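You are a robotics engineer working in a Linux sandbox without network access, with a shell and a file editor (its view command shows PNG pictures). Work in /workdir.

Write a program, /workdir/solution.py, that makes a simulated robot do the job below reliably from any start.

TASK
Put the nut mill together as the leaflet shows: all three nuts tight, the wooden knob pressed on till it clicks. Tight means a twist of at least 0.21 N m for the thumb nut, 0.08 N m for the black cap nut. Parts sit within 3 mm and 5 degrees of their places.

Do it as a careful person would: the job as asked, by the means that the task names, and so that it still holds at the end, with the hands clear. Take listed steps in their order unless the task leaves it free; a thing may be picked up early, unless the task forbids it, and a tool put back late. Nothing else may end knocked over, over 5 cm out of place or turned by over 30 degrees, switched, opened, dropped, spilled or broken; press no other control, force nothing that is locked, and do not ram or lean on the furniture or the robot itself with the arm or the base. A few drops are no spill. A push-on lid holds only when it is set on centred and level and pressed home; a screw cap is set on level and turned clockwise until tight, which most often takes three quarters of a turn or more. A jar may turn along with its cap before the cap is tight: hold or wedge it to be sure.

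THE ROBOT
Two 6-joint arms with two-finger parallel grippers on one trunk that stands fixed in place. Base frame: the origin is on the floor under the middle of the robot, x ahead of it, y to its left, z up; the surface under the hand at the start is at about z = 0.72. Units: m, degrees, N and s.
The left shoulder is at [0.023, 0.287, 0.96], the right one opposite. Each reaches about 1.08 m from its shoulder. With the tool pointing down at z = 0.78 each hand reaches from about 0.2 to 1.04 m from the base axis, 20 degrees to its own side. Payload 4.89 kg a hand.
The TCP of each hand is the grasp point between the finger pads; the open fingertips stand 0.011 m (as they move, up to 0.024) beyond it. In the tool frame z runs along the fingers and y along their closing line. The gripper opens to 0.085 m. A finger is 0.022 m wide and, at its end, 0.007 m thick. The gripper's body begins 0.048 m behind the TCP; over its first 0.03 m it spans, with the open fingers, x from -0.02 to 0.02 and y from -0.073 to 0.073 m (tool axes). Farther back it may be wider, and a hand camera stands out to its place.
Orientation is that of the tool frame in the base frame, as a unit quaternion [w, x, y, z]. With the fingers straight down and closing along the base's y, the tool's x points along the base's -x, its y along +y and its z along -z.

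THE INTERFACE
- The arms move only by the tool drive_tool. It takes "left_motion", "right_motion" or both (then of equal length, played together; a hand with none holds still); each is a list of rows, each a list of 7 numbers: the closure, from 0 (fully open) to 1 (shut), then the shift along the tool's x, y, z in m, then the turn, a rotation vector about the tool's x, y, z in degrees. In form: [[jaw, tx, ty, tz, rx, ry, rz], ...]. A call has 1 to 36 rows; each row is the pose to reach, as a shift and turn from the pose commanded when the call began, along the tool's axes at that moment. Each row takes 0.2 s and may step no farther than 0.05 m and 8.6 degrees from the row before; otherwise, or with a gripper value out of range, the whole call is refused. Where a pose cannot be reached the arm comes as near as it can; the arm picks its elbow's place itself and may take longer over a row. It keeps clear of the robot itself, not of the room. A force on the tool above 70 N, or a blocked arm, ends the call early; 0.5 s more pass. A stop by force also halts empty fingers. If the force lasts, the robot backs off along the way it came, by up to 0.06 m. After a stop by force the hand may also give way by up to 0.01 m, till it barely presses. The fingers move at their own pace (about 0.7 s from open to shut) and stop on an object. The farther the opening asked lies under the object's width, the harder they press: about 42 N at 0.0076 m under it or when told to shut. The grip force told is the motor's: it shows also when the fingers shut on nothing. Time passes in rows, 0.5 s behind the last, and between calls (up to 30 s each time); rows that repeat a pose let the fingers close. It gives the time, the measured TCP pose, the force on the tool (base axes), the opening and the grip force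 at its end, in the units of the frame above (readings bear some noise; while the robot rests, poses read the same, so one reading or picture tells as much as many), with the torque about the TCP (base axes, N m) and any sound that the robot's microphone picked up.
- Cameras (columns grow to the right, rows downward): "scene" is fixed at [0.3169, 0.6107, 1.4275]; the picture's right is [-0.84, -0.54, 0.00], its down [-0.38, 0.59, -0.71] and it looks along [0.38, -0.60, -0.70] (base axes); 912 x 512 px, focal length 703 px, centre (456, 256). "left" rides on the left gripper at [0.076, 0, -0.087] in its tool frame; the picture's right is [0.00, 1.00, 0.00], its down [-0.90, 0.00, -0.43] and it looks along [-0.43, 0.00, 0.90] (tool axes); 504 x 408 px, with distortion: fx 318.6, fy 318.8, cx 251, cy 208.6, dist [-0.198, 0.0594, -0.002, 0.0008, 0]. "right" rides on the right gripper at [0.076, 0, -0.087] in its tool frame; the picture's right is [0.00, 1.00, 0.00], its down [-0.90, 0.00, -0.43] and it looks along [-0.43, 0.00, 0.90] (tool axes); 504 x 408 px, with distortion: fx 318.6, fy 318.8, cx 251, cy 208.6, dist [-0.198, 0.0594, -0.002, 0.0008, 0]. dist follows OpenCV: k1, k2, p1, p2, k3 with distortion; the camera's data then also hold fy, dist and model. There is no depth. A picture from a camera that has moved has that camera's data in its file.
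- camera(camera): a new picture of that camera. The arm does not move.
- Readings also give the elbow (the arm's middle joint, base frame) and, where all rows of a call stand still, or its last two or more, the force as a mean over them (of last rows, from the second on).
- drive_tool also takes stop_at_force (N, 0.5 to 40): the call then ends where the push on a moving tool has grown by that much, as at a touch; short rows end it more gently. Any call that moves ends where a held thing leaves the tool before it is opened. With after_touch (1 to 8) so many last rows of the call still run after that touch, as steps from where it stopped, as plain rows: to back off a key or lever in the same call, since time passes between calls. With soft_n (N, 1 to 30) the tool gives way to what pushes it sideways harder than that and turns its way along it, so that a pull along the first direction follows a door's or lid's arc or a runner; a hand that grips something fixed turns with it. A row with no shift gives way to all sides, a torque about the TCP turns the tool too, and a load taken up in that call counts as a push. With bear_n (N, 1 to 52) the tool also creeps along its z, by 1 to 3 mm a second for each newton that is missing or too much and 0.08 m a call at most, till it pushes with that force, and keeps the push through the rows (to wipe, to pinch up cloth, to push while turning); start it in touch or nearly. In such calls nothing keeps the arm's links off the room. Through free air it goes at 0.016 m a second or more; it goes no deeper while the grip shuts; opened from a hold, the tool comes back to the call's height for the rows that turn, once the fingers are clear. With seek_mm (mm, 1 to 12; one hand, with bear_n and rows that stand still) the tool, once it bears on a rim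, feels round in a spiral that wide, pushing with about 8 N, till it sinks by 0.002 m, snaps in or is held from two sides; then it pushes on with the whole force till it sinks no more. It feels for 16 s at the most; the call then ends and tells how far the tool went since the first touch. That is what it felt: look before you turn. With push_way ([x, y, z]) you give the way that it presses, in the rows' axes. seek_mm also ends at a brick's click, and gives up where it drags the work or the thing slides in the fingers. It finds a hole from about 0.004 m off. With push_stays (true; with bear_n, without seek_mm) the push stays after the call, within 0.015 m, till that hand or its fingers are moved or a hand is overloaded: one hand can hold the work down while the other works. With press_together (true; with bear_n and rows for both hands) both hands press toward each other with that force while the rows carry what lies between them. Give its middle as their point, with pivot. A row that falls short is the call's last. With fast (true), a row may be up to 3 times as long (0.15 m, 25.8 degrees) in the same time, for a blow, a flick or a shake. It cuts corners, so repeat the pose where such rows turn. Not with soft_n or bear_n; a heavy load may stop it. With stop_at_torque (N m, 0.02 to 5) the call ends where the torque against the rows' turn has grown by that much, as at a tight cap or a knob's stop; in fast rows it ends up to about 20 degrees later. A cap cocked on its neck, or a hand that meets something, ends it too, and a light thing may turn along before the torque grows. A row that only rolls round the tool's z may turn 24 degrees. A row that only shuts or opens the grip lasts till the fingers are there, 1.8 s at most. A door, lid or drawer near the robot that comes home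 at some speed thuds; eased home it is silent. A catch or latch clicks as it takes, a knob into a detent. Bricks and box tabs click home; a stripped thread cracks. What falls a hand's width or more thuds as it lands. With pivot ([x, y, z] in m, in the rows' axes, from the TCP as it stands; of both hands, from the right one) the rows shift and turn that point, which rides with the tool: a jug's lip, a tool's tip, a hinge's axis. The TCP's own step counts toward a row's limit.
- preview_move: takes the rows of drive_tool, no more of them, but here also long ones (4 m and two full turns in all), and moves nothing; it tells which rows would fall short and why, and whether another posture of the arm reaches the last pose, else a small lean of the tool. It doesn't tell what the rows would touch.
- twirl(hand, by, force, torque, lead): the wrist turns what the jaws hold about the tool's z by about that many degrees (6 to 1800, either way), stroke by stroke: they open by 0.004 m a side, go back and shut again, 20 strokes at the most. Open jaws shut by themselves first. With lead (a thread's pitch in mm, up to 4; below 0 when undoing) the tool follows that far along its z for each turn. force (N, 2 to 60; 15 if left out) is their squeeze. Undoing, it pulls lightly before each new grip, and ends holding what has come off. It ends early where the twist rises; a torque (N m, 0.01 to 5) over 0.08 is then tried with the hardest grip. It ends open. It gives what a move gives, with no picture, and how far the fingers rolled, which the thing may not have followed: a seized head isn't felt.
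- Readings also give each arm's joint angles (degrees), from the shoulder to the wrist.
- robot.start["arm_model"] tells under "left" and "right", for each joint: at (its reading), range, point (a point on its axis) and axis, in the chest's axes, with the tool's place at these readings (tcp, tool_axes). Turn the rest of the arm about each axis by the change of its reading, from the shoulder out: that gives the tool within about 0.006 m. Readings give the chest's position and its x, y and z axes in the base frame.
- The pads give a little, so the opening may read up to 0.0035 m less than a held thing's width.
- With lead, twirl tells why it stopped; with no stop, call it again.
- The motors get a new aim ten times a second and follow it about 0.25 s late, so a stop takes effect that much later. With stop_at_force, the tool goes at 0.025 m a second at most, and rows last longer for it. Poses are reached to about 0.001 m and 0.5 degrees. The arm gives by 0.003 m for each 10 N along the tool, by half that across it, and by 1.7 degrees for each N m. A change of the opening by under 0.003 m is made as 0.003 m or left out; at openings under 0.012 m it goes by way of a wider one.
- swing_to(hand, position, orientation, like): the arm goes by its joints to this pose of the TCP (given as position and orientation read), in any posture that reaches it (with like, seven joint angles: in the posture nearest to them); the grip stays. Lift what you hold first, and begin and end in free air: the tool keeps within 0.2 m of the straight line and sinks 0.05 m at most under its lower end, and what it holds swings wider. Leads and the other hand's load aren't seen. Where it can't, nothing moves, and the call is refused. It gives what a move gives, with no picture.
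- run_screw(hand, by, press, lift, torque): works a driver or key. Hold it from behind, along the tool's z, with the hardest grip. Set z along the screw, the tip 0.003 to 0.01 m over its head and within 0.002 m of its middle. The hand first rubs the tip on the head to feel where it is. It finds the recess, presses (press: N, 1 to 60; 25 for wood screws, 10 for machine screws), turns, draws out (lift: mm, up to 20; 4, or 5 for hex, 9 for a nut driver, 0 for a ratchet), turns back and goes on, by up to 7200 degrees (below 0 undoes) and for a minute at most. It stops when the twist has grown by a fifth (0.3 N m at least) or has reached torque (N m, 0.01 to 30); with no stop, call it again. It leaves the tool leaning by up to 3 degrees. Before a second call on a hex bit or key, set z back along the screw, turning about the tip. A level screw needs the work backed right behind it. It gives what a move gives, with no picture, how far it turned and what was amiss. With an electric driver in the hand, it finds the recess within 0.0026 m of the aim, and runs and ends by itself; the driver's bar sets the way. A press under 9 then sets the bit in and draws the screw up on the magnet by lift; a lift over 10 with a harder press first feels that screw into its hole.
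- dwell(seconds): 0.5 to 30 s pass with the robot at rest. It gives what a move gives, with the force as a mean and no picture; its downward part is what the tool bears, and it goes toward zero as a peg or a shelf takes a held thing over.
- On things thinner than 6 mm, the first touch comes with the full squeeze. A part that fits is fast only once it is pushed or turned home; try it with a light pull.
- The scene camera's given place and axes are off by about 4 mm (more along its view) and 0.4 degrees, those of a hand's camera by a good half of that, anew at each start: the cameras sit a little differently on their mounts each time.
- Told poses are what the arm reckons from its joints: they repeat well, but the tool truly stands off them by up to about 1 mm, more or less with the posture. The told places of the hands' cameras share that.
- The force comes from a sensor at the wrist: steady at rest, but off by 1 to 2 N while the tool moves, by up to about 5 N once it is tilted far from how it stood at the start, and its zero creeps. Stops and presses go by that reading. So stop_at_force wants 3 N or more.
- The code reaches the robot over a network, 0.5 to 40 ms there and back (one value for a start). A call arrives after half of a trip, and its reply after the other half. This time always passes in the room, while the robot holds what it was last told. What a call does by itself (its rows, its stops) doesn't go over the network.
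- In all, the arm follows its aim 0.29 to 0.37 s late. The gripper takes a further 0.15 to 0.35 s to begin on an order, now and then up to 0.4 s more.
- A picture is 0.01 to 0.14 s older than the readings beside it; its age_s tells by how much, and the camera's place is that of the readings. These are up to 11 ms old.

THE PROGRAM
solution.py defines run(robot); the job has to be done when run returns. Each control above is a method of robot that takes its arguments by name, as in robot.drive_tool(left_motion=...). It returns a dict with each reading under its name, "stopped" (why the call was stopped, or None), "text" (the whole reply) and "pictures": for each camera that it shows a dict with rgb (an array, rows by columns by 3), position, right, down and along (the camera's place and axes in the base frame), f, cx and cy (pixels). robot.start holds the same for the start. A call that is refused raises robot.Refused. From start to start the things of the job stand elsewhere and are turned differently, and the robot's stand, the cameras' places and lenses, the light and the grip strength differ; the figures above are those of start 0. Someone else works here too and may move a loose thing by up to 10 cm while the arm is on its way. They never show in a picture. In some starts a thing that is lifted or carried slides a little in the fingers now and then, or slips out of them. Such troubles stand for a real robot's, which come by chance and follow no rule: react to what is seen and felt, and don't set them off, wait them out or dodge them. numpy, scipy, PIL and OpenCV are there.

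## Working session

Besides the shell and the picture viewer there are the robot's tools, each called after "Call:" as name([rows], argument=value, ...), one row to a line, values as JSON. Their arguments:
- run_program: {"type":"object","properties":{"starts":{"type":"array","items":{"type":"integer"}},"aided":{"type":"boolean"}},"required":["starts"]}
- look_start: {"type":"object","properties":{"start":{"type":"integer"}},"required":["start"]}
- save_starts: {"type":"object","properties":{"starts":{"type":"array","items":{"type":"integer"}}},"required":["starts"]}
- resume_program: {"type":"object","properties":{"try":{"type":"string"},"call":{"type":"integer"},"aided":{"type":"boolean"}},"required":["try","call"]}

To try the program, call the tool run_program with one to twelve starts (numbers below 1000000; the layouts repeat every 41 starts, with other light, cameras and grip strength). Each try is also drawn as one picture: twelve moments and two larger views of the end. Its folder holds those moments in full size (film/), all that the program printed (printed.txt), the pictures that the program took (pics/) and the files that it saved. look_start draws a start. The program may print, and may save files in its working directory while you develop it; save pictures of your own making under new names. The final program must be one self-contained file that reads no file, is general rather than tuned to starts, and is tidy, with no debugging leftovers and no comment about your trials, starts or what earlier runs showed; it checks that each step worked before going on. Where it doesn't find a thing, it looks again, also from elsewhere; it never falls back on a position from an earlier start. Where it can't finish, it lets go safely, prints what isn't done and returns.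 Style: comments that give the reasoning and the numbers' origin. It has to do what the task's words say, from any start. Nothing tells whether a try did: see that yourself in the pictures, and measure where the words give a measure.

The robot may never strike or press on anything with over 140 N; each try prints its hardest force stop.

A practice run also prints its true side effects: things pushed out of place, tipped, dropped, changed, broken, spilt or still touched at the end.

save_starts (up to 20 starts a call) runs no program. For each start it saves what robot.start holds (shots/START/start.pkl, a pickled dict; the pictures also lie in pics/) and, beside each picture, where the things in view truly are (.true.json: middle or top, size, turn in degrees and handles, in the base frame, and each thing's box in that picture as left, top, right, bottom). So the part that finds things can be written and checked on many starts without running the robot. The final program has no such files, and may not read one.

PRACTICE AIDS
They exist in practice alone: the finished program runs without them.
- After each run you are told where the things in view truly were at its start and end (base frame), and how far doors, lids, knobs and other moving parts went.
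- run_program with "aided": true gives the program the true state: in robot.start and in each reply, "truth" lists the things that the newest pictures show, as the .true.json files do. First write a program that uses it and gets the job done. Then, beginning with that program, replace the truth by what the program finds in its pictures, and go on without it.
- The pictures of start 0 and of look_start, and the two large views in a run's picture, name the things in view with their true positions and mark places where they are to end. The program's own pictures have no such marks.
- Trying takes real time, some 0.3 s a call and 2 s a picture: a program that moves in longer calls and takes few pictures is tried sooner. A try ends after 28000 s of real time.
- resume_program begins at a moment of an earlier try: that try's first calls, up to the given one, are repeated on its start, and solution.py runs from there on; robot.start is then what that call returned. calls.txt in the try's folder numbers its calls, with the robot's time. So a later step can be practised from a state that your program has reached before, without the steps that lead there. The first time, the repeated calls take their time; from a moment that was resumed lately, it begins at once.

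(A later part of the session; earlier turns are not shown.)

```bash
cd /workdir && cat src/35_search.py
```

```text
# ---------------------------------------------------------------- searching pictures for a shape

VOXEL = 4 * MM
FIXTURES = MILL, LEFT_BOARD, RIGHT_BOARD

# How far a thing's own z may lean as it rests (degrees): on an edge of a board, on its side or on its head.
RESTING_LEANS = {
    MILL: (0,), LEFT_BOARD: (0,), RIGHT_BOARD: (0,), DRAWER: (0, 5), BRIDGE: (0, 7), CRANK: (0, 10, 20, 32),
    RING: (0, 10, 20, 180), HOPPER: (0, 7, 14, 112, 180), SHAFT: (84, 90, 96, 102), COLLAR: range(0, 91, 18)}


@functools.cache
def stances(shape):
    """The orientations in which a shape may rest, so close that its ends move by 6 mm from one to the next."""
    step = np.degrees(6 * MM / shape.radius)

    def circle(span, spacing):
        return np.linspace(0, span, max(1, round(span / spacing)), endpoint=False)

    return np.array([turn(Z, toward) @ turn(Y, lean) @ turn(Z, spin - toward)
                     for lean in RESTING_LEANS.get(shape, range(0, 181, 18))
                     for toward in circle(360 * abs(np.sin(np.radians(lean))), max(step, 10 * bool(shape.folds)))
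                     / max(abs(np.sin(np.radians(lean))), 1e-6)
                     for spin in (circle(360 / shape.folds, step) if shape.folds else (toward,))])


@functools.cache
def stencils(shape):
    """For each stance, in voxels from the foot of the shape's middle: points in the shape, and points round it."""
    faces, colours = shape.faces
    faces = faces[colours == shape.colour]
    if shape is MILL:  # from above, its top plate with the bore is what tells it from a board
        faces = faces[faces[:, 2] > 0.083]
    inner = thinned(faces[:, :3] - 1.5 * MM * faces[:, 3:], shape.radius / 5)
    outer = faces[:, :3] + 7 * MM * faces[:, 3:]
    bare = shape.distance(outer) > 6 * MM
    outer, normals, result = outer[bare], faces[bare, 3:], []
    for stance in stances(shape):
        middle = apply(stance, shape.middle)
        foot = np.r_[middle[:2], np.min(shape.skin @ stance[2, :3])]
        inside, beside = apply(stance, inner) - foot, apply(stance, outer[abs(normals @ stance[2, :3]) < 0.5]) - foot
        inside, beside = (points[points[:, 2] > 0] for points in (inside, beside))
        result.append([np.floor(points[np.linspace(0, len(points) - 1, count).astype(int)] / VOXEL
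                                + (0.5, 0.5, 0)).astype(np.int8) for points, count in ((inside, 48), (beside, 32))]
                      + [middle[2] - foot[2]])
    return [np.array(column) for column in zip(*result)]


NUDGES = np.array(list(itertools.product(*[(-3.6, -1.8, 0, 1.8, 3.6)] * 3))) * MM


def nudged(shape, poses, views):
    """Each pose, shifted by the few mm that lay most of its outline on edges; the best come first."""
    totals = np.zeros((len(poses), len(NUDGES)))
    for view in views:
        outlines = []
        for pose in poses:
            columns = shape.contour(apply(inverse(pose), view.pose[:3, 3]), 4)
            points, tangents, weights = (column[::1 + len(column) // 90] for column in columns)
            outlines.append((*view.pixels(apply(pose, np.array([points, points + MM * tangents]))), weights))
        spread = np.vstack([outline[0] for outline in outlines])
        low = np.clip(spread.min(0).astype(int) - 16, 0, view.size - 8)
        high = np.clip(spread.max(0).astype(int) + 16, low + 8, view.size)
        maps = view.outline_maps(shape, low, high)
        moves = view.pixels(apply(poses[0], shape.middle) + NUDGES)
        moves -= moves[len(NUDGES) // 2] + low
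        for total, (pixels, ahead, weights) in zip(totals, outlines):
            ways = np.round(np.arctan2(*((pixels - ahead) * (1, -1)).T) * 8 / np.pi).astype(int) % 16
            column, row = (np.clip((pixels[:, k] + moves[:, k, None] + 0.5).astype(int), 0, high[k] - low[k] - 1) for k in (0, 1))
            weights = weights * sample(view.unblocked, pixels)
            total += maps[ways, row, column] @ weights / (weights.sum() + 15)
    return [frame(NUDGES[np.argmax(totals[k])]) @ poses[k] for k in np.argsort(-totals.max(1))]


def colour_match(thing, views, others=()):
    """The share of the thing's visible surface that has the colour it should have."""
    likely = [np.zeros(1)]
    for view in views:
        eye = view.pose[:3, 3]
        points, colours = thing.shape.surface(apply(inverse(thing.pose), eye))
        points = apply(thing.pose, points[colours == thing.shape.colour])
        pixels = view.pixels(points)
        shown = (sample(view.unblocked, pixels) > 0.99) & in_sight(points, eye, others)
        likely.append(sample(view.materials[thing.shape.colour], pixels[shown]) / 255)
    return float(np.mean(np.concatenate(likely)))


class Search:
    """The space over a patch of table, as a set of pictures shows it.

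    A point inside a thing has its colour in every picture. That proposes places; the edges decide among them."""

    def __init__(self, views, low, high, known):
        self.views, self.known = views, list(known)
        self.margin = 48  # voxels round the patch: room for the largest stencil
        self.corner = np.r_[low, TABLE_Z + VOXEL / 2] - (self.margin * VOXEL, self.margin * VOXEL, 0)
        self.cells = np.ceil(np.subtract(high, low) / VOXEL).astype(int)
        grid = np.meshgrid(*(np.arange(count + 2 * self.margin) for count in self.cells), 0, indexing="ij")
        self.floor = self.corner + np.stack(grid, -1)[:, :, 0] * VOXEL
        tall = [thing for thing in known if thing.shape is MILL]
        coarse = self.floor[::2, ::2] + 15 * MM * Z
        self.open = [cv2.resize(in_sight(coarse.reshape(-1, 3), view.pose[:3, 3], tall).reshape(coarse.shape[:2])
                                .astype(np.float32), self.floor.shape[1::-1]) for view in views]
        self.layer = functools.cache(self.layer)

    def layer(self, level):
        """For each material, the mean over the pictures of how likely it is at each voxel of one height."""
        points = self.floor + level * VOXEL * Z
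        sums, count = dict.fromkeys(self.views[0].materials, 0.0), 0.5
        for view, unhidden in zip(self.views, self.open):
            pixels = view.pixels(points).astype(np.float32)
            seen = unhidden * cv2.remap(view.unblocked, pixels, None, cv2.INTER_NEAREST)
            count = count + seen
            for name in sums:
                sums[name] = sums[name] + seen * cv2.remap(view.materials[name], pixels, None, cv2.INTER_LINEAR)
        return {name: (value / count).astype(np.uint8) for name, value in sums.items()}

    def proposals(self, shape):
        """Lists of likely poses: a list for each place, the likeliest place first."""
        inside, beside, heights = stencils(shape)
        lifts = 1 if shape in FIXTURES else 5  # a part may rest on a board and its fixtures
        levels = max(inside[..., 2].max(), beside[..., 2].max()) + lifts
        volume = np.stack([self.layer(level)[shape.colour] for level in range(levels)], -1).astype(np.int16)
        for thing in self.known:
            if shape.colour in thing.shape.colours or thing.shape.colour in ("black", "white", "steel"):
                near = np.argwhere(np.linalg.norm(self.floor[..., :2] - thing.middle[:2], axis=2) < thing.shape.radius + VOXEL)
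                spots = np.c_[np.repeat(near, levels, 0), np.tile(np.arange(levels), len(near))]
                volume[tuple(spots[thing.distance(self.corner + spots * VOXEL) < 4 * MM].T)] = 0
        volume = np.ascontiguousarray(volume.transpose(2, 0, 1))

        def scores(index, x0, y0, width, depth):
            total = np.zeros((lifts, width, depth), np.int16)
            for points, add in ((inside[index], np.add), (beside[index], np.subtract)):
                for x, y, z in (points + np.array((x0 + self.margin, y0 + self.margin, 0))).tolist():
                    add(total, volume[z:z + lifts, x:x + width, y:y + depth], out=total)
            return total

        some = range(0, len(inside), 1 + len(inside) // 500)
        best = functools.reduce(np.maximum, (scores(index, 0, 0, *self.cells).max(0) for index in some))
        while best.max() > 0:
            peak = np.array(np.unravel_index(np.argmax(best), best.shape))
            reach = max(2, round(0.3 * shape.radius / VOXEL))
            x0, y0 = np.clip(peak - reach, 0, self.cells - 2 * reach - 1)
            local = np.array([scores(index, x0, y0, 2 * reach + 1, 2 * reach + 1) for index in range(len(inside))])
            order = np.argsort(-local.max((1, 2, 3)))[:200 if shape.radius < 0.025 else 60]
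            lift, x, y = np.unravel_index(local[order].reshape(len(order), -1).argmax(1), local.shape[1:])
            middles = self.floor[x0 + x + self.margin, y0 + y + self.margin] + np.outer((lift - 0.5) * VOXEL + heights[order], Z)
            if shape.radius < 0.025:  # the colours tell where a small part is, but not which way up
                middles[:] = middles[:20].mean(0)
            yield [frame(middle) @ stance @ frame(-shape.middle) for middle, stance in zip(middles, stances(shape)[order])]
            cv2.circle(best, peak[::-1].tolist(), round(max(min(shape.radius, 0.025), shape.radius / 3) / VOXEL), 0, -1)

    def find(self, shape, hints=(), places=5):
        """The best fitting thing of this shape, with its score. `hints` are poses worth trying first."""
        found = Thing(shape, np.eye(4))
        for poses in itertools.chain(([hint] for hint in hints), itertools.islice(self.proposals(shape), places)):
            thing = settle(shape, poses, self.views, self.known)
            taken = any(np.linalg.norm(other.middle - thing.middle) < 20 * MM for other in self.known if other.shape is shape)
            if thing.score > found.score and not taken:
                found = thing
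            if found.score > (DOUBTFUL if shape.radius > 0.06 and shape is not MILL else SURE):
                break
        return found


SURE, DOUBTFUL = 0.33, 0.2


def rests(thing, known):
    """1 if the thing touches the table or another thing, toward 0 the more it would float or sink into them."""
    if thing.shape in FIXTURES:
        return 1.0
    gap = clearance(skin_balls(thing), known)
    return 1 / (1 + (max(0.0, abs(gap) - 2 * MM) / (2.5 * MM)) ** 2)


def settle(shape, poses, views, known):
    """The best fit to the pictures that any of these rough poses leads to."""
    tall = [thing for thing in known if thing.shape.bounds[1][2] > 0.03]

    def judged(start, slack=(5, 5, 5, 15, 15, 15), widths=(2.5, 1.5, 0.9, 0.6)):
        pose, edges = fit(shape, start, views, slack, tall, widths)
        thing = Thing(shape, pose)
        thing.score = edges * rests(thing, known) * min(1.0, 0.4 + colour_match(thing, views, tall))
        thing.score *= 0.85 if thing.axis[2] < -0.7 and shape is not COLLAR else 1.0  # few parts stand on their heads
        return thing

    def best_of(poses, count):
        starts = []
        for pose in nudged(shape, poses, views):
            if len(starts) < count and all(mismatch(shape, pose, start) > 7 * MM for start in starts):
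                starts.append(pose)
        return max(map(judged, starts), key=lambda thing: thing.score)

    # A second round, close about the first one's winner, gets out of a near miss.
    best = best_of(poses, 4)
    rock = np.degrees(3 * MM / shape.radius)
    rocked = [about(best.middle, screw(np.r_[0, 0, 0, np.radians(rock) * np.array(way)])) @ best.pose
              for way in itertools.product((-1.5, 0, 1.5), repeat=3)]
    best = max(best, best_of(rocked, 2), key=lambda thing: thing.score)
    # Most things stand flat. Where that fits the pictures about as well, it is the better guess.
    up = np.sign(best.axis[2]) * Z
    if angle_between(best.axis, up) < 20:
        level = judged(about(best.middle, swing(best.axis, up)) @ best.pose, (3, 3, 3, 0.01, 0.01, 5))
        if level.score > 0.93 * best.score or shape in FIXTURES:
            return level
    return best


def mismatch(shape, a, b):
    """Roughly how far the shape's surface lies apart at two poses."""
    angle = apart(a, b)[1] if shape.folds else angle_between(a[:3, 2], b[:3, 2])
    return np.linalg.norm(apply(a, shape.middle) - apply(b, shape.middle)) + np.radians(angle) * shape.radius


def face(thing, views, others):
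    """Turns a thing by half a turn if that suits the pictures better: its outline is the same both ways."""
    starts = [thing.pose, thing.pose @ turn(Z, 180)]
    thing.pose, thing.score = best_fit(thing.shape, starts, views, [0.01] * 6, others, (0.6,))


def face_ring(ring, views, others):
    """Turns the ring to where its lugs are. They are too small a share of its outline to decide a fit of the whole."""
    others = others + [Thing(BARREL, ring.pose)]
    starts = [ring.pose @ turn(Z, spin) for spin in range(0, 180, 5)]
    ring.pose, _ = best_fit(LUGS, starts, views, (0.01, 0.01, 0.01, 0.01, 0.01, 3), others, FINE[1:])


def face_mill(mill, views):
    """Turns the mill so that its opening is where the pictures show the black base plate instead of a wooden wall."""
    floor = np.array([(x, y, 11) for x in range(-30, 31, 10) for y in (-50, -45, -40)]) * MM

    def blackness(pose):
        points, seen = apply(pose, floor), [[100.0]]  # a side that no picture shows ranks between the two
        for view in views:
            pixels = view.pixels(points[in_sight(points, view.pose[:3, 3], [Thing(MILL, pose)])])
            seen.append(sample(view.materials["steel"], pixels[sample(view.unblocked, pixels) > 0.99]))
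        return np.concatenate(seen).mean()

    mill.pose = max(mill.pose, mill.pose @ turn(Z, 180), key=blackness)


def balance(gain, views, board=None):
    """Sets a camera's colour gain (in place) so that the board shows its known colour.
    Until one is found, it goes by all that looks like wood: most of that is board."""
    spots = np.array([(x, y, 8) for x in range(-130, 131, 13) for y in range(-90, 91, 15)]) * MM
    seen = [np.array([PINE_RGB / gain])]
    for view in views:
        if board:
            pixels = view.pixels(apply(board.pose, spots))
            seen.append(sample(view.rgb, pixels[sample(view.unblocked, pixels) > 0.99]))
        else:
            seen.append(view.rgb[view.materials["wood"] > 200])
        vars(view).pop("materials", None)
    gain[:] = PINE_RGB / np.median(np.vstack(seen), 0)
```

```bash
cd /workdir && cat src/40_arms.py src/50_room.py src/60_grips.py
```

```text
# ---------------------------------------------------------------- the arms

DOWN = turn(Y, 180)  # fingers straight down, closing along the base's y

# Link lengths as they follow from the joint axes in robot.start["arm_model"]; the left arm mirrors the right.
SHOULDER = np.array([0.06, -0.42, 0.96])
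UPPER_ARM, FOREARM, WRIST_ASIDE, WRIST_AHEAD, WRIST_TO_TCP = 0.425, 0.392, 0.134, 0.1, 0.242


def posture(side, poses):
    """For each tool pose: the degrees that the tightest joint has left (below 0: out of reach), and
    points along the forearm and the wrist."""
    mirror = np.array([1, -1 if side == "left" else 1, 1])
    poses = np.reshape(poses, (-1, 4, 4))
    tool_x, tool_z = poses[:, :3, 0] * mirror, poses[:, :3, 2] * mirror
    wrist = poses[:, :3, 3] * mirror - WRIST_TO_TCP * tool_z - SHOULDER
    pan = np.arctan2(wrist[:, 1], wrist[:, 0]) - np.arcsin(WRIST_ASIDE / np.maximum(np.hypot(*wrist.T[:2]), 0.2))
    out = np.c_[np.cos(pan), np.sin(pan), 0 * pan]
    aside = np.cross(Z, out)
    ahead = unit(np.cross(tool_z, aside))
    knuckle = wrist - WRIST_AHEAD * ahead
    end = knuckle - WRIST_ASIDE * aside
    cosine = (np.sum(end ** 2, 1) - UPPER_ARM ** 2 - FOREARM ** 2) / (2 * UPPER_ARM * FOREARM)
    bend = np.arccos(np.clip(cosine, -1, 1))
    lift = np.arctan2(np.sum(end * out, 1), end[:, 2]) - np.arctan2(FOREARM * np.sin(bend), UPPER_ARM + FOREARM * np.cos(bend))
    pitch = np.degrees(lift + bend - np.arctan2(np.sum(ahead * out, 1), ahead[:, 2])) + 90
    yaw = np.degrees(np.arccos(np.clip(np.sum(tool_z * aside, 1), -1, 1)))
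    roll = np.degrees(np.arctan2(np.sum(np.cross(-ahead, tool_x) * tool_z, 1), -np.sum(ahead * tool_x, 1)))
    # The arm is kept from its singular postures: a straight elbow, and a wrist that lines up with it.
    room = np.min([np.degrees(bend) - 8, 150 - np.degrees(bend), 65 - abs(yaw - 90), 168 - abs(roll),
                   125 - abs(wrap(pitch - 100))], axis=0)
    elbow = UPPER_ARM * (np.sin(lift)[:, None] * out + np.cos(lift)[:, None] * Z)
    links = [wrist, knuckle, (knuckle + end) / 2, end] + [end + share * (elbow - end) for share in (0.15, 0.3, 0.45, 0.6)]
    return room, (np.stack(links, 1) + SHOULDER) * mirror


def glide(a, b, step, long_way=False):
    """Poses from a to b in steps that one row may take: lean and roll change evenly, the TCP goes straight."""
    leans = [swing(-Z, pose[:3, 2]) for pose in (a, b)]
    start, end = (heading(inverse(lean) @ pose @ DOWN) for lean, pose in zip(leans, (a, b)))
    roll = wrap(end - start)
    roll -= 360 * np.sign(roll) * long_way
    leans = np.array([unscrew(lean) for lean in leans])
    turned = abs(roll) + 1.1 * np.degrees(np.linalg.norm(leans[1] - leans[0]))
    count = max(1, int(np.ceil(max(np.linalg.norm(b[:3, 3] - a[:3, 3]) / step, turned / 7.5))))
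    return [frame(a[:3, 3] + share * (b[:3, 3] - a[:3, 3])) @ screw(leans[0] + share * (leans[1] - leans[0]))
            @ turn(Z, start + share * roll) @ DOWN for share in np.arange(1, count + 1) / count]


class Trouble(Exception):
    """A step did not work out."""


class Arm:
    """One arm with its gripper and camera. `load` is the thing that it holds, at its pose in the tool's frame."""

    def __init__(self, robot, side):
        self.robot, self.side = robot, side
        self.readings = robot.start
        self.aim = self.pose       # the pose last commanded: rows count from it
        self.opening = FULL_GAP    # the opening last asked for
        self.mount, self.gain = NOMINAL_MOUNT.copy(), np.ones(3)  # the camera's place and colour balance
        self.load = self.grip = self.taken = None  # what it holds, how, and the tool's pose when it took that
        self.sounds = ""

    def read(self, name):
        return np.array(self.readings[f"{self.side}_{name}"], float)

    @property
    def pose(self):
        return frame(self.read("position"), Rotation.from_quat(np.roll(self.read("orientation"), -1)).as_matrix())

    @property
    def gap(self):
        return float(self.read("finger_gap"))

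    @property
    def force(self):
        return self.read("contact_force")

    def reaches(self, poses):
        return posture(self.side, poses)[0].min() > 0

    def take_reply(self, reply, trust):
        """Moves the estimate of the commanded pose toward the reading, by the share `trust`."""
        self.readings = reply
        self.sounds += str(reply.get("heard", ""))
        self.aim = self.aim @ screw(trust * unscrew(inverse(self.aim) @ self.pose))
        return reply["stopped"]

    def drive(self, poses, **options):
        """Runs through poses, one a row. Gives the reason if the move was stopped."""
        poses, stopped = list(poses), None
        while poses and not stopped:
            rows = []
            # A rotation vector is unambiguous only up to half a turn.
            while poses and len(rows) < 36 and (not rows or apart(self.aim, poses[0])[1] < 170):
                last = poses.pop(0)
                step = unscrew(inverse(self.aim) @ last)
                rows.append([1 - self.opening / FULL_GAP, *step[:3], *np.degrees(step[3:])])
            try:
                reply = self.robot.drive_tool(**{f"{self.side}_motion": np.round(rows, 6).tolist()}, **options)
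            except self.robot.Refused as reason:
                raise Trouble(f"a move was refused: {reason}") from reason
            self.aim = last
            stopped = reply["stopped"] or next((key for key in reply if "out of reach" in key), None)
            # A move that stops or feels its own way leaves the command where the tool is. In free air
            # the reading mends what error is left from that; in touch it would only add the arm's give.
            felt = stopped or "bear_n" in options
            self.take_reply(reply, 1.0 if felt else 0.0 if options else 0.5)
            if not options and apart(self.aim, self.pose)[0] > 2.5 * MM:  # more than the arm ever lags
                self.aim = self.pose
        return stopped

    def move(self, pose, step=0.04, **options):
        return self.drive(glide(self.aim, pose, step), **options)

    def set_jaws(self, opening):
        self.opening = float(np.clip(opening, 0, FULL_GAP))
        self.drive([self.aim])

    def press(self, way, force, rows, **options):
        """Pushes along a direction of the base frame with this force."""
        self.drive([self.aim] * rows, bear_n=force, push_way=(way @ self.aim[:3, :3]).round(4).tolist(), **options)

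    def twist(self, point):
        """The torque on the tool about the vertical through a point."""
        return (self.read("moment") + np.cross(self.pose[:3, 3] - point, self.force))[2]

    def look(self):
        return View(self.robot.camera(camera=self.side)["pictures"][self.side], self.pose, self.mount, self.gain, self.gap)


# ---------------------------------------------------------------- keeping clear of things

@functools.cache
def hand_balls(gap_mm):
    """The gripper with its camera as balls (x, y, z, radius) in the tool's frame; the pads are bare points."""
    finger = finger_shape(gap_mm)
    rims = finger.edges[finger.sharp(finger.edges), :3]
    from_tip = fingertip(gap_mm * MM) - finger.skin[:, 2], fingertip(gap_mm * MM) - rims[:, 2]
    pads = np.vstack([rims[from_tip[1] < 30 * MM], thinned(finger.skin[from_tip[0] < 30 * MM], 7 * MM)])
    links = thinned(finger.skin[from_tip[0] >= 30 * MM], 12 * MM)
    side = np.vstack([np.c_[pads, np.zeros(len(pads))], np.c_[links, np.full(len(links), 3 * MM)]])
    body = [(0, 0, z, 45) for z in range(-130, -300, -25)] + [(81, 0, -99, 31), (53, 0, -112, 24), (-43, 0, -102, 28)]
    return np.vstack([side, side * (1, -1, 1, 1), np.array(body) * MM])


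def placed(poses, balls):
    """Balls at one pose, or at each of many."""
    centres = balls[:, :3] @ np.swapaxes(poses[..., :3, :3], -1, -2) + poses[..., None, :3, 3]
    return np.concatenate([centres, np.broadcast_to(balls[:, 3:], centres.shape[:-1] + (1,))], -1)


def skin_balls(thing):
    return np.c_[apply(thing.pose, thing.shape.sparse_skin), np.zeros(len(thing.shape.sparse_skin))]


def arm_balls(side, poses, gap, load=None, stride=1):
    """What the hand holds, the hand, the wrist and the forearm as balls in the base frame."""
    own = hand_balls(round(gap / MM))[::stride]
    links = posture(side, poses)[1].reshape(np.shape(poses)[:-2] + (-1, 3))
    return np.concatenate([placed(poses, np.vstack([skin_balls(load), own]) if load else own),
                           np.concatenate([links, np.full(links.shape[:-1] + (1,), 0.062)], -1)], -2)


def clearance(balls, things, enough=0.02, table=TABLE_Z):
    """The least distance of each set of balls from the table and the things; more than `enough` isn't told apart."""
    flat = balls.reshape(-1, 4)
    gaps = np.minimum(enough, flat[:, 2] - flat[:, 3] - table)
    for thing in things:
        low, high = thing.shape.bounds
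        corners = apply(thing.pose, list(itertools.product(*zip(low, high))))
        near = np.flatnonzero(flat[:, 2] - flat[:, 3] < corners[:, 2].max() + enough)
        for k in (0, 1):
            reach = flat[near, 3] + enough
            near = near[(flat[near, k] + reach > corners[:, k].min()) & (flat[near, k] - reach < corners[:, k].max())]
        if len(near):
            gaps[near] = np.minimum(gaps[near], thing.distance(flat[near, :3]) - flat[near, 3])
    return gaps.reshape(balls.shape[:-1]).min(-1)


def gap_between(balls, others):
    """Roughly how far two arms' balls stay apart; the many small ones are thinned out."""
    ours, theirs = (np.concatenate([b[..., :-18:12, :], b[..., -18:, :]], -2).reshape(-1, 4) for b in (balls, others))
    return np.min(cdist(ours[:, :3], theirs[:, :3]) - ours[:, 3:] - theirs[:, 3])


TRAVEL_HEIGHT = TABLE_Z + 0.075  # over any loose part, even one that someone has moved


def route(side, start, goal, gap, load, things, other, leeway=0.0):
    """The rows of the lowest way (up, across, down) that is in reach and clear of everything, or None.

    other: the balls of the other arm. leeway: by how much the margins may be cut."""
    home = SHOULDER * (1, -1 if side == "left" else 1, 1)
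    ends = np.array([start, goal])
    tight = clearance(arm_balls(side, ends, gap, load), things, 4.5 * MM)
    if tight[1] < -leeway:
        return None

    def raised(pose, height, inward):
        pull = unit((home - pose[:3, 3]) * (1, 1, 0)) * inward
        return shift(pull[0], pull[1], max(0, height - pose[2, 3])) @ pose

    def clear(rows):
        # 15 mm cover the corners that the lagging arm cuts; near its ends the way may be as tight as they are.
        poses = np.array(rows + [a @ screw(unscrew(inverse(a) @ b) / 2) for a, b in zip([start] + rows, rows)])
        away = np.array([np.linalg.norm(poses[:, :2, 3] - end[:2, 3], axis=1) + MM * turned_from(poses, end) for end in ends])
        room = np.minimum(15 * MM, np.min(tight[:, None] - 1.5 * MM + 0.5 * away, axis=0)) - leeway
        balls = arm_balls(side, poses, gap, load)
        return (np.all(clearance(balls, things) >= room) and gap_between(balls, other) > 10 * MM
                and np.all(balls[away.min(0) > 0.04, :, 2] > TRAVEL_HEIGHT))

    step = 0.02 if load else 0.04  # a part is carried at half the speed of the empty hand
    for inward, height in itertools.product((0, 0.04, 0.1), np.arange(min(start[2, 3], goal[2, 3]), 1.12, 0.025)):
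        corners = [raised(start, height, inward), raised(goal, height, inward)]
        for long_way in (False, True):
            up, across, down = glide(start, corners[0], step), glide(*corners, step, long_way), glide(corners[1], goal, step)
            if posture(side, up + across + down)[0].min() > 0:
                if clear(up + across + down):
                    # A corner is held for one more row, so that the arm catches up before it turns off.
                    return up + up[-1:] * (len(up) > 1) + across + across[-1:] * (len(down) > 1) + down
                break
    return None


def turned_from(poses, pose):
    """The angles (degrees) between many orientations and one."""
    return np.degrees(np.arccos(np.clip((np.einsum("...ij,ij->...", poses[..., :3, :3], pose[:3, :3]) - 1) / 2, -1, 1)))


def between(a, b, step):
    """Poses from a to b, at most `step` apart."""
    change = unscrew(inverse(a) @ b)
    count = max(1, int(np.ceil(max(np.linalg.norm(change[:3]) / step, np.degrees(np.linalg.norm(change[3:])) / 5))))
    return [a @ screw(change * share) for share in np.arange(1, count + 1) / count]


def leaning(tools):
    """How far (degrees) tool poses lean from pointing straight down."""
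    return np.degrees(np.arccos(np.clip(-tools[..., 2, 2], -1, 1)))


def camera_axes(azimuth, slant, roll):
    """The axes of a camera that stands off the vertical by `slant`, toward `azimuth`, and looks back at the origin."""
    return turn(Z, azimuth) @ turn(Y, slant) @ turn(Z, roll - azimuth) @ frame(axes=np.array([Y, X, -Z]).T)


VIEW_AXES = np.array([camera_axes(azimuth, slant, roll) for slant in (0, 14, 27, 40)
                      for azimuth in range(0, 360, 30 if slant else 360) for roll in range(0, 360, 20)])


def viewpoints(arm, target, distance):
    """All tool poses in reach from which the camera looks at the target, with the camera's pose for each."""
    cameras = VIEW_AXES.copy()
    cameras[:, :3, 3] = target - distance * cameras[:, :3, 2]
    tools = cameras @ inverse(arm.mount)
    usable = (posture(arm.side, tools)[0] > 8) & (leaning(tools) < 55)
    return tools[usable], cameras[usable]


# ---------------------------------------------------------------- choosing a grip

# Two opposite faces that the pads can press on. `at` has its y along the closing line; `patch` is the
# rectangle (x0, x1, z0, z1) that they may touch and `aims` the spots (x, z) in it to aim for, in mm.
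Pinch = collections.namedtuple("Pinch", "at width patch aims cost")


def across(width, bottom, top, spin=0):
    """A pinch across a round part, where the pads touch it along a line."""
    return Pinch(turn(Z, spin), width, (0, 0, bottom, top), [(0, (bottom + top) / 2)], 0)


def end_to_end(height, radius):
    return Pinch(shift(z=height / 2 * MM) @ turn(X, 90), height, (-radius, radius, -radius, radius), [(0, 0), (0, radius / 2)], 1.5)


LOOSE = 5  # a grip of this cost carries a part, but doesn't hold it against a push

PINCHES = {
    DRAWER: [Pinch(shift(y=-58.2 * MM), 8, (-50, 50, 10, 45), [(x, 38) for x in (-28, 0, 28)], 0)]
    + [Pinch(turn(Z, spin) @ shift(y=43 * MM), 4, (-50, 50, 10, 40), [(x, 33) for x in (-36, 0, 36)], 1) for spin in (90, -90)],
    RING: [across(58, 12, 22.3, spin) for spin in range(0, 180, 18)],
    HOPPER: [Pinch(shift(y=48.5 * MM), 4.4, (-10, 10, 42, 52), [(0, 47)], 0)],
    SHAFT: [Pinch(np.eye(4), 12, (0, 0, 42, 116), [(0, z) for z in range(60, 111, 10)], 0)],
    BRIDGE: [Pinch(np.eye(4), 32, (-68, 68, 0, 8), [(x, 4) for x in (-36, -18, 0, 18, 36)], 0)],
    NUT: [across(29.6, 4.2, 15), end_to_end(15, 7)],
    BUSH: [across(27.4, 7.4, 17.4), end_to_end(17.4, 7)],
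    COLLAR: [across(24, 0, 12), end_to_end(12, 9)],
    CRANK: [Pinch(np.eye(4), 28 - max(0, x - 11) * 8 / 85, (0, 85, 0, 12), [(x, 6)], 0) for x in (12, 24, 36, 48, 60)]
    + [Pinch(shift(85 * MM) @ turn(Z, spin), 7.8, (0, 0, 12, 27), [(0, 21)], LOOSE) for spin in range(0, 180, 30)],
    CAP: [across(29.5, 0, 13), end_to_end(21, 7)],
    KNOB: [across(28.2, 21, 31), end_to_end(36.1, 7)],
}
# Where the long parts balance: the farther from there they are held, the more they twist in the grip.
BALANCE = {SHAFT: (0, 0, 50), CRANK: (40, 0, 6)}

# The tool's pose in the part's frame, the gap when it holds, and the opening to come and go with.
Grip = collections.namedtuple("Grip", "cost pose width opening")


@functools.cache
def grips(shape):
    """All ways to hold a shape, the firmest first."""
    def room(poses, gap_mm):
        return np.concatenate([clearance(placed(some, hand_balls(gap_mm)), [Thing(shape, np.eye(4))], 3 * MM, -np.inf)
                               for some in np.array_split(poses, 1 + len(poses) // 200)])

    found = []
    balance = np.array(BALANCE[shape]) * MM if shape in BALANCE else shape.middle
    for pinch in PINCHES[shape]:
        x0, x1, z0, z1 = pinch.patch
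        patch = np.array([(x, 0, z) for x in np.arange(x0, x1 + 0.1) for z in np.arange(z0, z1 + 0.1)]) * MM
        width, tip = pinch.width * MM, fingertip(pinch.width * MM)
        if shape.folds == 0 and x0 == x1:
            ways = [(lean, 0) for lean in range(-165, 181, 15)]
        else:
            ways = itertools.product(range(-60, 61, 15) if pinch.at[2, 2] else (0,), (0, 180))
        tools, costs = [], []
        for (lean, flip), (x, z), aside, deep in itertools.product(ways, pinch.aims, (-6, 0, 6), (1, 3, 4.5, 6, 9, 12, 15)):
            tool = (shift(x * MM, 0, z * MM) @ turn(Y, lean) @ turn(Z, flip) @ DOWN @ shift(-aside * MM, 0, deep * MM - tip))
            touch = apply(inverse(tool), patch)
            touch = touch[(abs(touch[:, 0]) < 10.5 * MM) & (touch[:, 2] < tip - 0.4 * MM)]
            spread = np.linalg.norm(np.ptp(touch, axis=0)) / MM if len(touch) else 0
            if spread >= 5:
                centre = touch.mean(0)
                lever = np.linalg.norm(apply(pinch.at @ tool, centre) - balance)
                # Firm: a long contact, well up the pad and in its middle, near the point of balance.
                costs.append(pinch.cost + max(0, 11 - spread) / 4 + max(0, 8 - (tip - centre[2]) / MM) / 5
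                             + (centre[0] / (10 * MM)) ** 2 + lever / 0.06 + min(abs(lean), 90) / 120)
                tools.append(pinch.at @ tool)
        tools = np.array(tools)
        # Nothing else of the part may be in the fingers' way as they come and as they close.
        shut = room(tools, round(pinch.width + 1.5)) > 0
        for spare, cost in ((12, 0), (6, 0.7)):
            opening = max(14, round(pinch.width + spare))
            free = np.minimum(room(tools, opening), room(tools @ shift(z=-0.015), opening)) > 1.5 * MM
            found += [Grip(costs[k] + cost, tools[k], width, opening * MM) for k in np.flatnonzero(shut & free)]
    return sorted(found, key=lambda grip: grip.cost)


def alike(shape, pose):
    """All poses (of a round shape: every 15 degrees) in which the shape fills the same space."""
    if shape.folds == 0 and abs(pose[2, 2]) < 0.999:  # start with its y level, as fingers close best
        pose = pose @ turn(Z, np.degrees(np.arctan2(pose[2, 1], pose[2, 0])))
    poses = [pose @ turn(Z, spin) for spin in np.arange(0, 360, 360 / (shape.folds or 24))]
    if shape is COLLAR:
        poses += [pose @ about(shape.middle, turn(Y, 180)) for pose in poses]
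    return np.array(poses)


def strain(side, tools, gaps, things):
    """For each tool pose: how awkward it is (lean, joints near their ends, little room), or infinity."""
    shape, tools = tools.shape[:-2], tools.reshape(-1, 4, 4)
    room, lean = posture(side, tools)[0], leaning(tools)
    cost = np.where((room > 4) & (lean < 63), 0.5 * (lean / 45) ** 2 + np.maximum(0, 16 - room) / 16, np.inf)
    free = np.full(len(tools), 5 * MM)
    # A few of the hand's balls rule out most poses; only the rest are tried with all of them.
    for stride, gap in [(9, gaps[0])] + [(1, gap) for gap in gaps]:
        live = np.flatnonzero(np.isfinite(cost) & (free > TOUCHING))
        for some in np.array_split(live, 1 + len(live) // (200 * stride)) if len(live) else ():
            free[some] = np.minimum(free[some], clearance(arm_balls(side, tools[some], gap, stride=stride), things, 5 * MM))
    return np.where(free > TOUCHING, cost + (5 * MM - free) / (6 * MM), np.inf).reshape(shape)


TOUCHING = 1.2 * MM  # the tool stands off its told pose by about 1 mm
STANDOFF = shift(z=-0.06)  # from so far back along the fingers the camera sees the part beyond them


class Station:
    """A place where a part is taken or left, and what is in the way there.

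    ways: for each way in which the part may stand there, the poses that lead to it; the last is the place itself."""

    def __init__(self, ways, things):
        self.ways, self.things, self.known = ways, things, {}

    def strains(self, arm, choice):
        """For each grip and each way: the strain on this arm."""
        def gaps(grip):
            return grip.opening, grip.width

        new = sorted((grip for grip in choice if (arm, id(grip)) not in self.known), key=gaps)
        for both, group in itertools.groupby(new, gaps):
            group = list(group)
            tools = self.ways @ np.array([grip.pose for grip in group])[:, None, None]
            costs = strain(arm.side, tools, both, self.things).max(2)
            costs[posture(arm.side, tools[:, :, -1] @ STANDOFF)[0].reshape(costs.shape) < 2] = np.inf
            self.known.update({(arm, id(grip)): cost for grip, cost in zip(group, costs)})
        return [self.known[arm, id(grip)] for grip in choice]


def station_at(shape, pose, things):
    return Station(alike(shape, pose)[:, None], things)


# `start` is the pose in which the part is taken, `way` the poses that lead to its goal.
Plan = collections.namedtuple("Plan", "cost arm grip start way")


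def plans(arms, choice, source, goal):
    """Ways to bring a part from one station to another with one of these grips, about in the order of their cost."""
    queue, count = [], itertools.count()
    for first in range(0, len(choice), 40):
        for arm in arms:
            batch = choice[first:first + 40]
            for station in sorted((source, goal), key=lambda station: -len(station.known)):
                batch = [grip for grip, cost in zip(batch, station.strains(arm, batch)) if np.isfinite(cost.min())]
            for grip, take, leave in zip(batch, source.strains(arm, batch), goal.strains(arm, batch)):
                for k in np.argsort(take)[:3]:
                    tool = source.ways[k, -1] @ grip.pose
                    roll = turned_from(goal.ways[:, -1] @ grip.pose, tool) + turned_from(arm.aim, tool)
                    total = grip.cost + take[k] + leave + roll / 900
                    if np.isfinite(total.min()):
                        plan = Plan(total.min(), arm, grip, source.ways[k, -1], goal.ways[np.argmin(total)])
                        heapq.heappush(queue, (plan.cost, next(count), plan))
        while queue and (first + 40 >= len(choice) or queue[0][0] < choice[first + 40].cost + 1.2):
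            yield heapq.heappop(queue)[2]
```

```bash
cd /workdir && cat src/70_bench.py
```

```text
# ---------------------------------------------------------------- the bench: moving about and looking

PARKED = {"right": frame((0.42, -0.45, 1.0)) @ DOWN, "left": frame((0.42, 0.45, 1.0)) @ DOWN}

# The leaflet and other people's things stand round the work. The hands keep out of that space as a whole.
CLUTTER = Shape("clutter", [box(0, 600, -900, 900, 0, 80)], 60)
LEAFLET = Shape("leaflet", [box(0, 600, -900, 900, 0, 350)], 60)

# Each board lies on one side of the mill. Big parts are looked for first: they hide the small ones.
KITS = {"right": (RIGHT_BOARD, -0.28, (BRIDGE, CRANK, BUSH, COLLAR, NUT, NUT, CAP, KNOB)),
        "left": (LEFT_BOARD, 0.28, (HOPPER, DRAWER, RING, SHAFT))}
SOCKET = shift(-16 * MM, -66.3 * MM, BOARD_TOP)  # where the shaft can stand on its board

# Six views (azimuth, slant, roll, distance) that see a board from all sides and with the camera rolled all
# ways: only then can the camera's place on the tool be told from the board's place on the table.
OVERVIEW = ((90, 14, 0, 0.36), (180, 27, -40, 0.36), (-90, 27, -100, 0.33), (0, 14, -40, 0.33),
            (-90, 14, 60, 0.35), (150, 27, 120, 0.33))


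def like(axes):
    """Rates cameras by how far they are turned from these axes."""
    return lambda cameras: turned_from(cameras, axes)


def aslant(direction, angle):
    """Rates cameras by how far they are from looking at this angle to a direction."""
    return lambda cameras: abs(np.degrees(np.arccos(np.clip(cameras[:, :3, 2] @ direction, -1, 1))) - angle)


class Bench:
    """Both arms, and what is known of the things on the table."""

    def __init__(self, robot):
        self.arms = [Arm(robot, "right"), Arm(robot, "left")]
        self.things, self.mill, self.leaflet = [], None, []
        self.mounted = []  # the parts that sit in the mill
        self.held = None   # the part that is in a hand
        self.busy = None   # the arm that has to stay where it is

    def part(self, shape, index=0):
        return [thing for thing in self.things if thing.shape is shape][index]

    def besides(self, *these):
        return [thing for thing in self.things if thing not in these and thing is not self.held]

    def loose(self, *but):
        return [thing for thing in self.besides(*but, *self.mounted) if thing.shape not in FIXTURES]

    def obstacles(self, *but):
        fences = list(self.leaflet)
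        if len(self.things) > 2:
            spread = np.vstack([skin_balls(thing) for thing in self.things])
            x, y = self.mill.middle[:2]
            far, left, right = spread[:, 0].max(), max(spread[:, 1].max(), y + 0.44), min(spread[:, 1].min(), y - 0.44)
            fences += [Thing(CLUTTER, shift(*at, TABLE_Z) @ turn(Z, facing))
                       for at, facing in (((far + 0.05, y), 0), ((x, left + 0.07), 90), ((x, right - 0.07), -90))]
        return self.besides(*but) + fences

    # Only one arm is over the table at a time, unless the other is `busy` there.

    def other(self, arm):
        return self.arms[arm is self.arms[0]]

    def way(self, arm, start, goal, gap, load, things, leeway=0.0):
        other = self.other(arm)
        there = other.aim if other is self.busy or goal is PARKED[arm.side] else PARKED[other.side]
        return route(arm.side, start, goal, gap, load, things, arm_balls(other.side, there, other.gap), leeway)

    def try_to_go(self, arm, pose, opening=None, leeway=0.0):
        """Moves through free air if there is a way. Empty jaws narrow as it sets out and widen when it is there."""
        gap = arm.gap if opening is None else min(arm.gap, opening)
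        rows = self.way(arm, arm.aim, pose, gap, arm.load, self.obstacles(), leeway)
        if rows:
            if pose is not PARKED[arm.side] and self.other(arm) is not self.busy:
                self.park(self.other(arm))
            arm.opening = arm.opening if opening is None else min(arm.opening, opening)
            stopped = arm.drive(rows)
            if stopped:
                raise Trouble(f"the {arm.side} hand didn't get through: {stopped}")
            if opening is not None and abs(arm.gap - opening) > 2 * MM:
                arm.set_jaws(opening)
        return bool(rows)

    def go(self, arm, pose, opening=None):
        # What was planned with a margin mustn't fail because a newer look has moved something by a mm or two.
        if not (self.try_to_go(arm, pose, opening) or self.try_to_go(arm, pose, opening, 3 * MM)):
            raise Trouble(f"the {arm.side} hand has no clear way")

    def park(self, arm):
        if apart(arm.aim, PARKED[arm.side])[0] > 5 * MM:
            self.go(arm, PARKED[arm.side])

    def nearer_arm(self, point):
        return self.arms[int(point[1] > self.mill.middle[1] + 0.07)]

    def look_at(self, arm, target, distance, rate):
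        """A picture of the target from the best rated viewpoint that the arm can get to."""
        tools, cameras = viewpoints(arm, target, distance)
        hidden = ~in_sight(cameras[:, :3, 3], target, [self.mill] if self.mill else [])
        things = self.obstacles()
        order = np.argsort(rate(cameras) + 0.1 * turned_from(tools, arm.aim) + 60 * hidden)[:400]
        roomy = (k for k in order if clearance(arm_balls(arm.side, tools[k], FULL_GAP), things) > 15 * MM)
        for k in itertools.islice(roomy, 15):
            if self.try_to_go(arm, tools[k], FULL_GAP):
                return arm.look()
        raise Trouble("there is no place to look from")

    def close_views(self, target, distance):
        """Two pictures of the target, 45 degrees apart."""
        arm = self.nearer_arm(target)
        first = self.look_at(arm, target, distance, aslant(-Z, 27))
        return [first, self.look_at(arm, target, distance, aslant(first.pose[:3, 2], 45))]

    def overview(self, arm, x, y):
        mirror = 1 if arm.side == "right" else -1
        return [self.look_at(arm, np.array([x, y, TABLE_Z + 0.01]), distance, like(camera_axes(mirror * azimuth, slant, mirror * roll)))
                for azimuth, slant, roll, distance in OVERVIEW]

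    # The mill.

    def move_mill(self, pose):
        change = pose @ inverse(self.mill.pose)
        for thing in [self.mill] + self.mounted:
            thing.pose = change @ thing.pose

    def mill_views(self, arm):
        """Pictures of the mill's front and back, as nearly as the arm can."""
        sides = [apply(frame(axes=self.mill.pose[:3, :3]), unit((0, y, -1.2))) for y in (1, -1)]
        return [self.look_at(arm, self.mill.middle, 0.3, aslant(ray, 0)) for ray in sides]

    def find_mill(self):
        """Searches the stretch of table that both arms can reach. Gives the right hand's close pictures of the mill."""
        found = Thing(MILL, np.eye(4))
        for side, x, y in ((0, 0.76, -0.08), (1, 0.76, 0.05), (0, 0.7, -0.25), (0, 0.85, -0.05)):
            arm = self.arms[side]
            view = self.look_at(arm, np.array([x, y, TABLE_Z + 0.04]), 0.42, like(camera_axes(180, 14, 0)))
            if not self.mill:
                balance(arm.gain, [view])
            search = Search([view], (x - 0.23, y - 0.23), (x + 0.23, y + 0.23), [])
            found = max(found, search.find(MILL, [self.mill.pose] if self.mill else []), key=lambda thing: thing.score)
            if found.score > SURE:
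                break
        if found.score < DOUBTFUL:
            raise Trouble("the mill body is not to be seen")
        if self.mill:
            self.move_mill(found.pose @ turn(Z, 180 * (apart(found.pose, self.mill.pose)[1] > 90)))
        else:
            self.mill, self.leaflet = found, [Thing(LEAFLET, shift(found.middle[0] + 0.28, found.middle[1], TABLE_Z))]
            self.things.append(found)
        views = self.mill_views(self.arms[0])
        self.move_mill(fit(MILL, self.mill.pose, views, (5, 5, 5, 0.01, 0.01, 3), self.mounted)[0])
        return views

    def refit_mill(self, view, *screens):
        """Corrects the mill's place as this hand sees it; pushes shift the mill a little."""
        screens = self.mounted + list(screens)
        pose, score = fit(MILL, self.mill.pose, [view], (2, 2, 0.3, 0.01, 0.01, 1), screens)
        if score > 0.15:
            self.move_mill(pose)
        elif len(outline_in(view, self.mill, screens)[0]) > 60:  # a hand that leans far may look past it
            raise Trouble("the mill body isn't where it was")

    def check_mill(self):
        try:
            self.refit_mill(self.look_at(self.arms[0], self.mill.middle, 0.33, aslant(-Z, 27)))
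        except Trouble:
            self.find_mill()

    # The parts.

    def survey(self):
        """Finds the mill, the boards and the parts, and learns where each camera sits and how it shows colours."""
        self.things, self.mill, self.leaflet = [], None, []
        for arm in self.arms:
            close = self.mill_views(arm) if self.mill else self.find_mill()
            self.survey_side(arm, close)

    def survey_side(self, arm, close):
        shape, aside, parts = KITS[arm.side]
        centre = self.mill.middle[:2] + (-0.01, aside)
        views = self.overview(arm, *centre)
        balance(arm.gain, views)
        board = Search(views, centre - 0.12, centre + 0.12, [self.mill]).find(shape)
        if board.score < 0.1:
            raise Trouble(f"the {shape.name} is not to be seen")
        calibrate(arm.mount, [board, self.mill], views + close)
        face(board, views, [self.mill])
        balance(arm.gain, views + close, board)
        if arm is self.arms[0]:
            face_mill(self.mill, views + close)
        self.things.append(board)
        search = Search(views, board.middle[:2] - (0.2, 0.22), board.middle[:2] + (0.2, 0.22), [self.mill, board])
        for part in parts:
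            self.things.append(search.find(part, [board.pose @ SOCKET] if part is SHAFT else []))
            search.known.append(self.things[-1])

    def look_closely(self, part):
        """Fits the part to close pictures. Tells whether it is there."""
        shape, middle, known = part.shape, part.middle, self.besides(part)
        views = self.close_views(middle, 0.16 + 1.2 * shape.radius)
        found = settle(shape, [part.pose], views, known)
        if shape.radius < 0.025:  # from afar, a small part looks much the same any way up
            turned = settle(shape, frame(middle) @ stances(shape) @ frame(-shape.middle), views, known)
            found = max(found, turned, key=lambda thing: thing.score)
        if found.score < SURE:
            nearby = Search(views, middle[:2] - 0.06, middle[:2] + 0.06, known).find(shape, places=2)
            found = max(found, nearby, key=lambda thing: thing.score)
        if shape is RING:
            face_ring(found, views, known)
        part.pose, part.score = found.pose, found.score
        return found.score > DOUBTFUL

    def review(self, x, y, part):
        """Searches a patch of table for a part, and for its neighbours if they too have moved. Tells whether it saw the part."""
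        views = self.overview(self.nearer_arm((x, y)), x, y)
        near = [other for other in self.loose(part) if max(abs(other.middle[:2] - (x, y))) < 0.15]
        moved = [other for other in near if colour_match(other, views, [self.mill]) < 0.25]
        search = Search(views, (x - 0.21, y - 0.21), (x + 0.21, y + 0.21), self.besides(part, *moved))
        for thing in moved + [part]:
            found = search.find(thing.shape, [thing.pose])
            if found.score > 0.1:
                thing.pose = found.pose
                search.known.append(thing)
        return part in search.known

    def locate(self, part):
        """Finds a part anew: where it was last seen, then round there, then on both sides of the mill."""
        if part.score > 0.1 and self.look_closely(part):
            return
        for x, y in [part.middle[:2]] + [self.mill.middle[:2] + (0, aside) for aside in (-0.28, 0.28, 0)]:
            if self.review(x, y, part) and self.look_closely(part):
                return
        part.score = 0.0
        raise Trouble(f"the {part.shape.name} is not to be seen")
```

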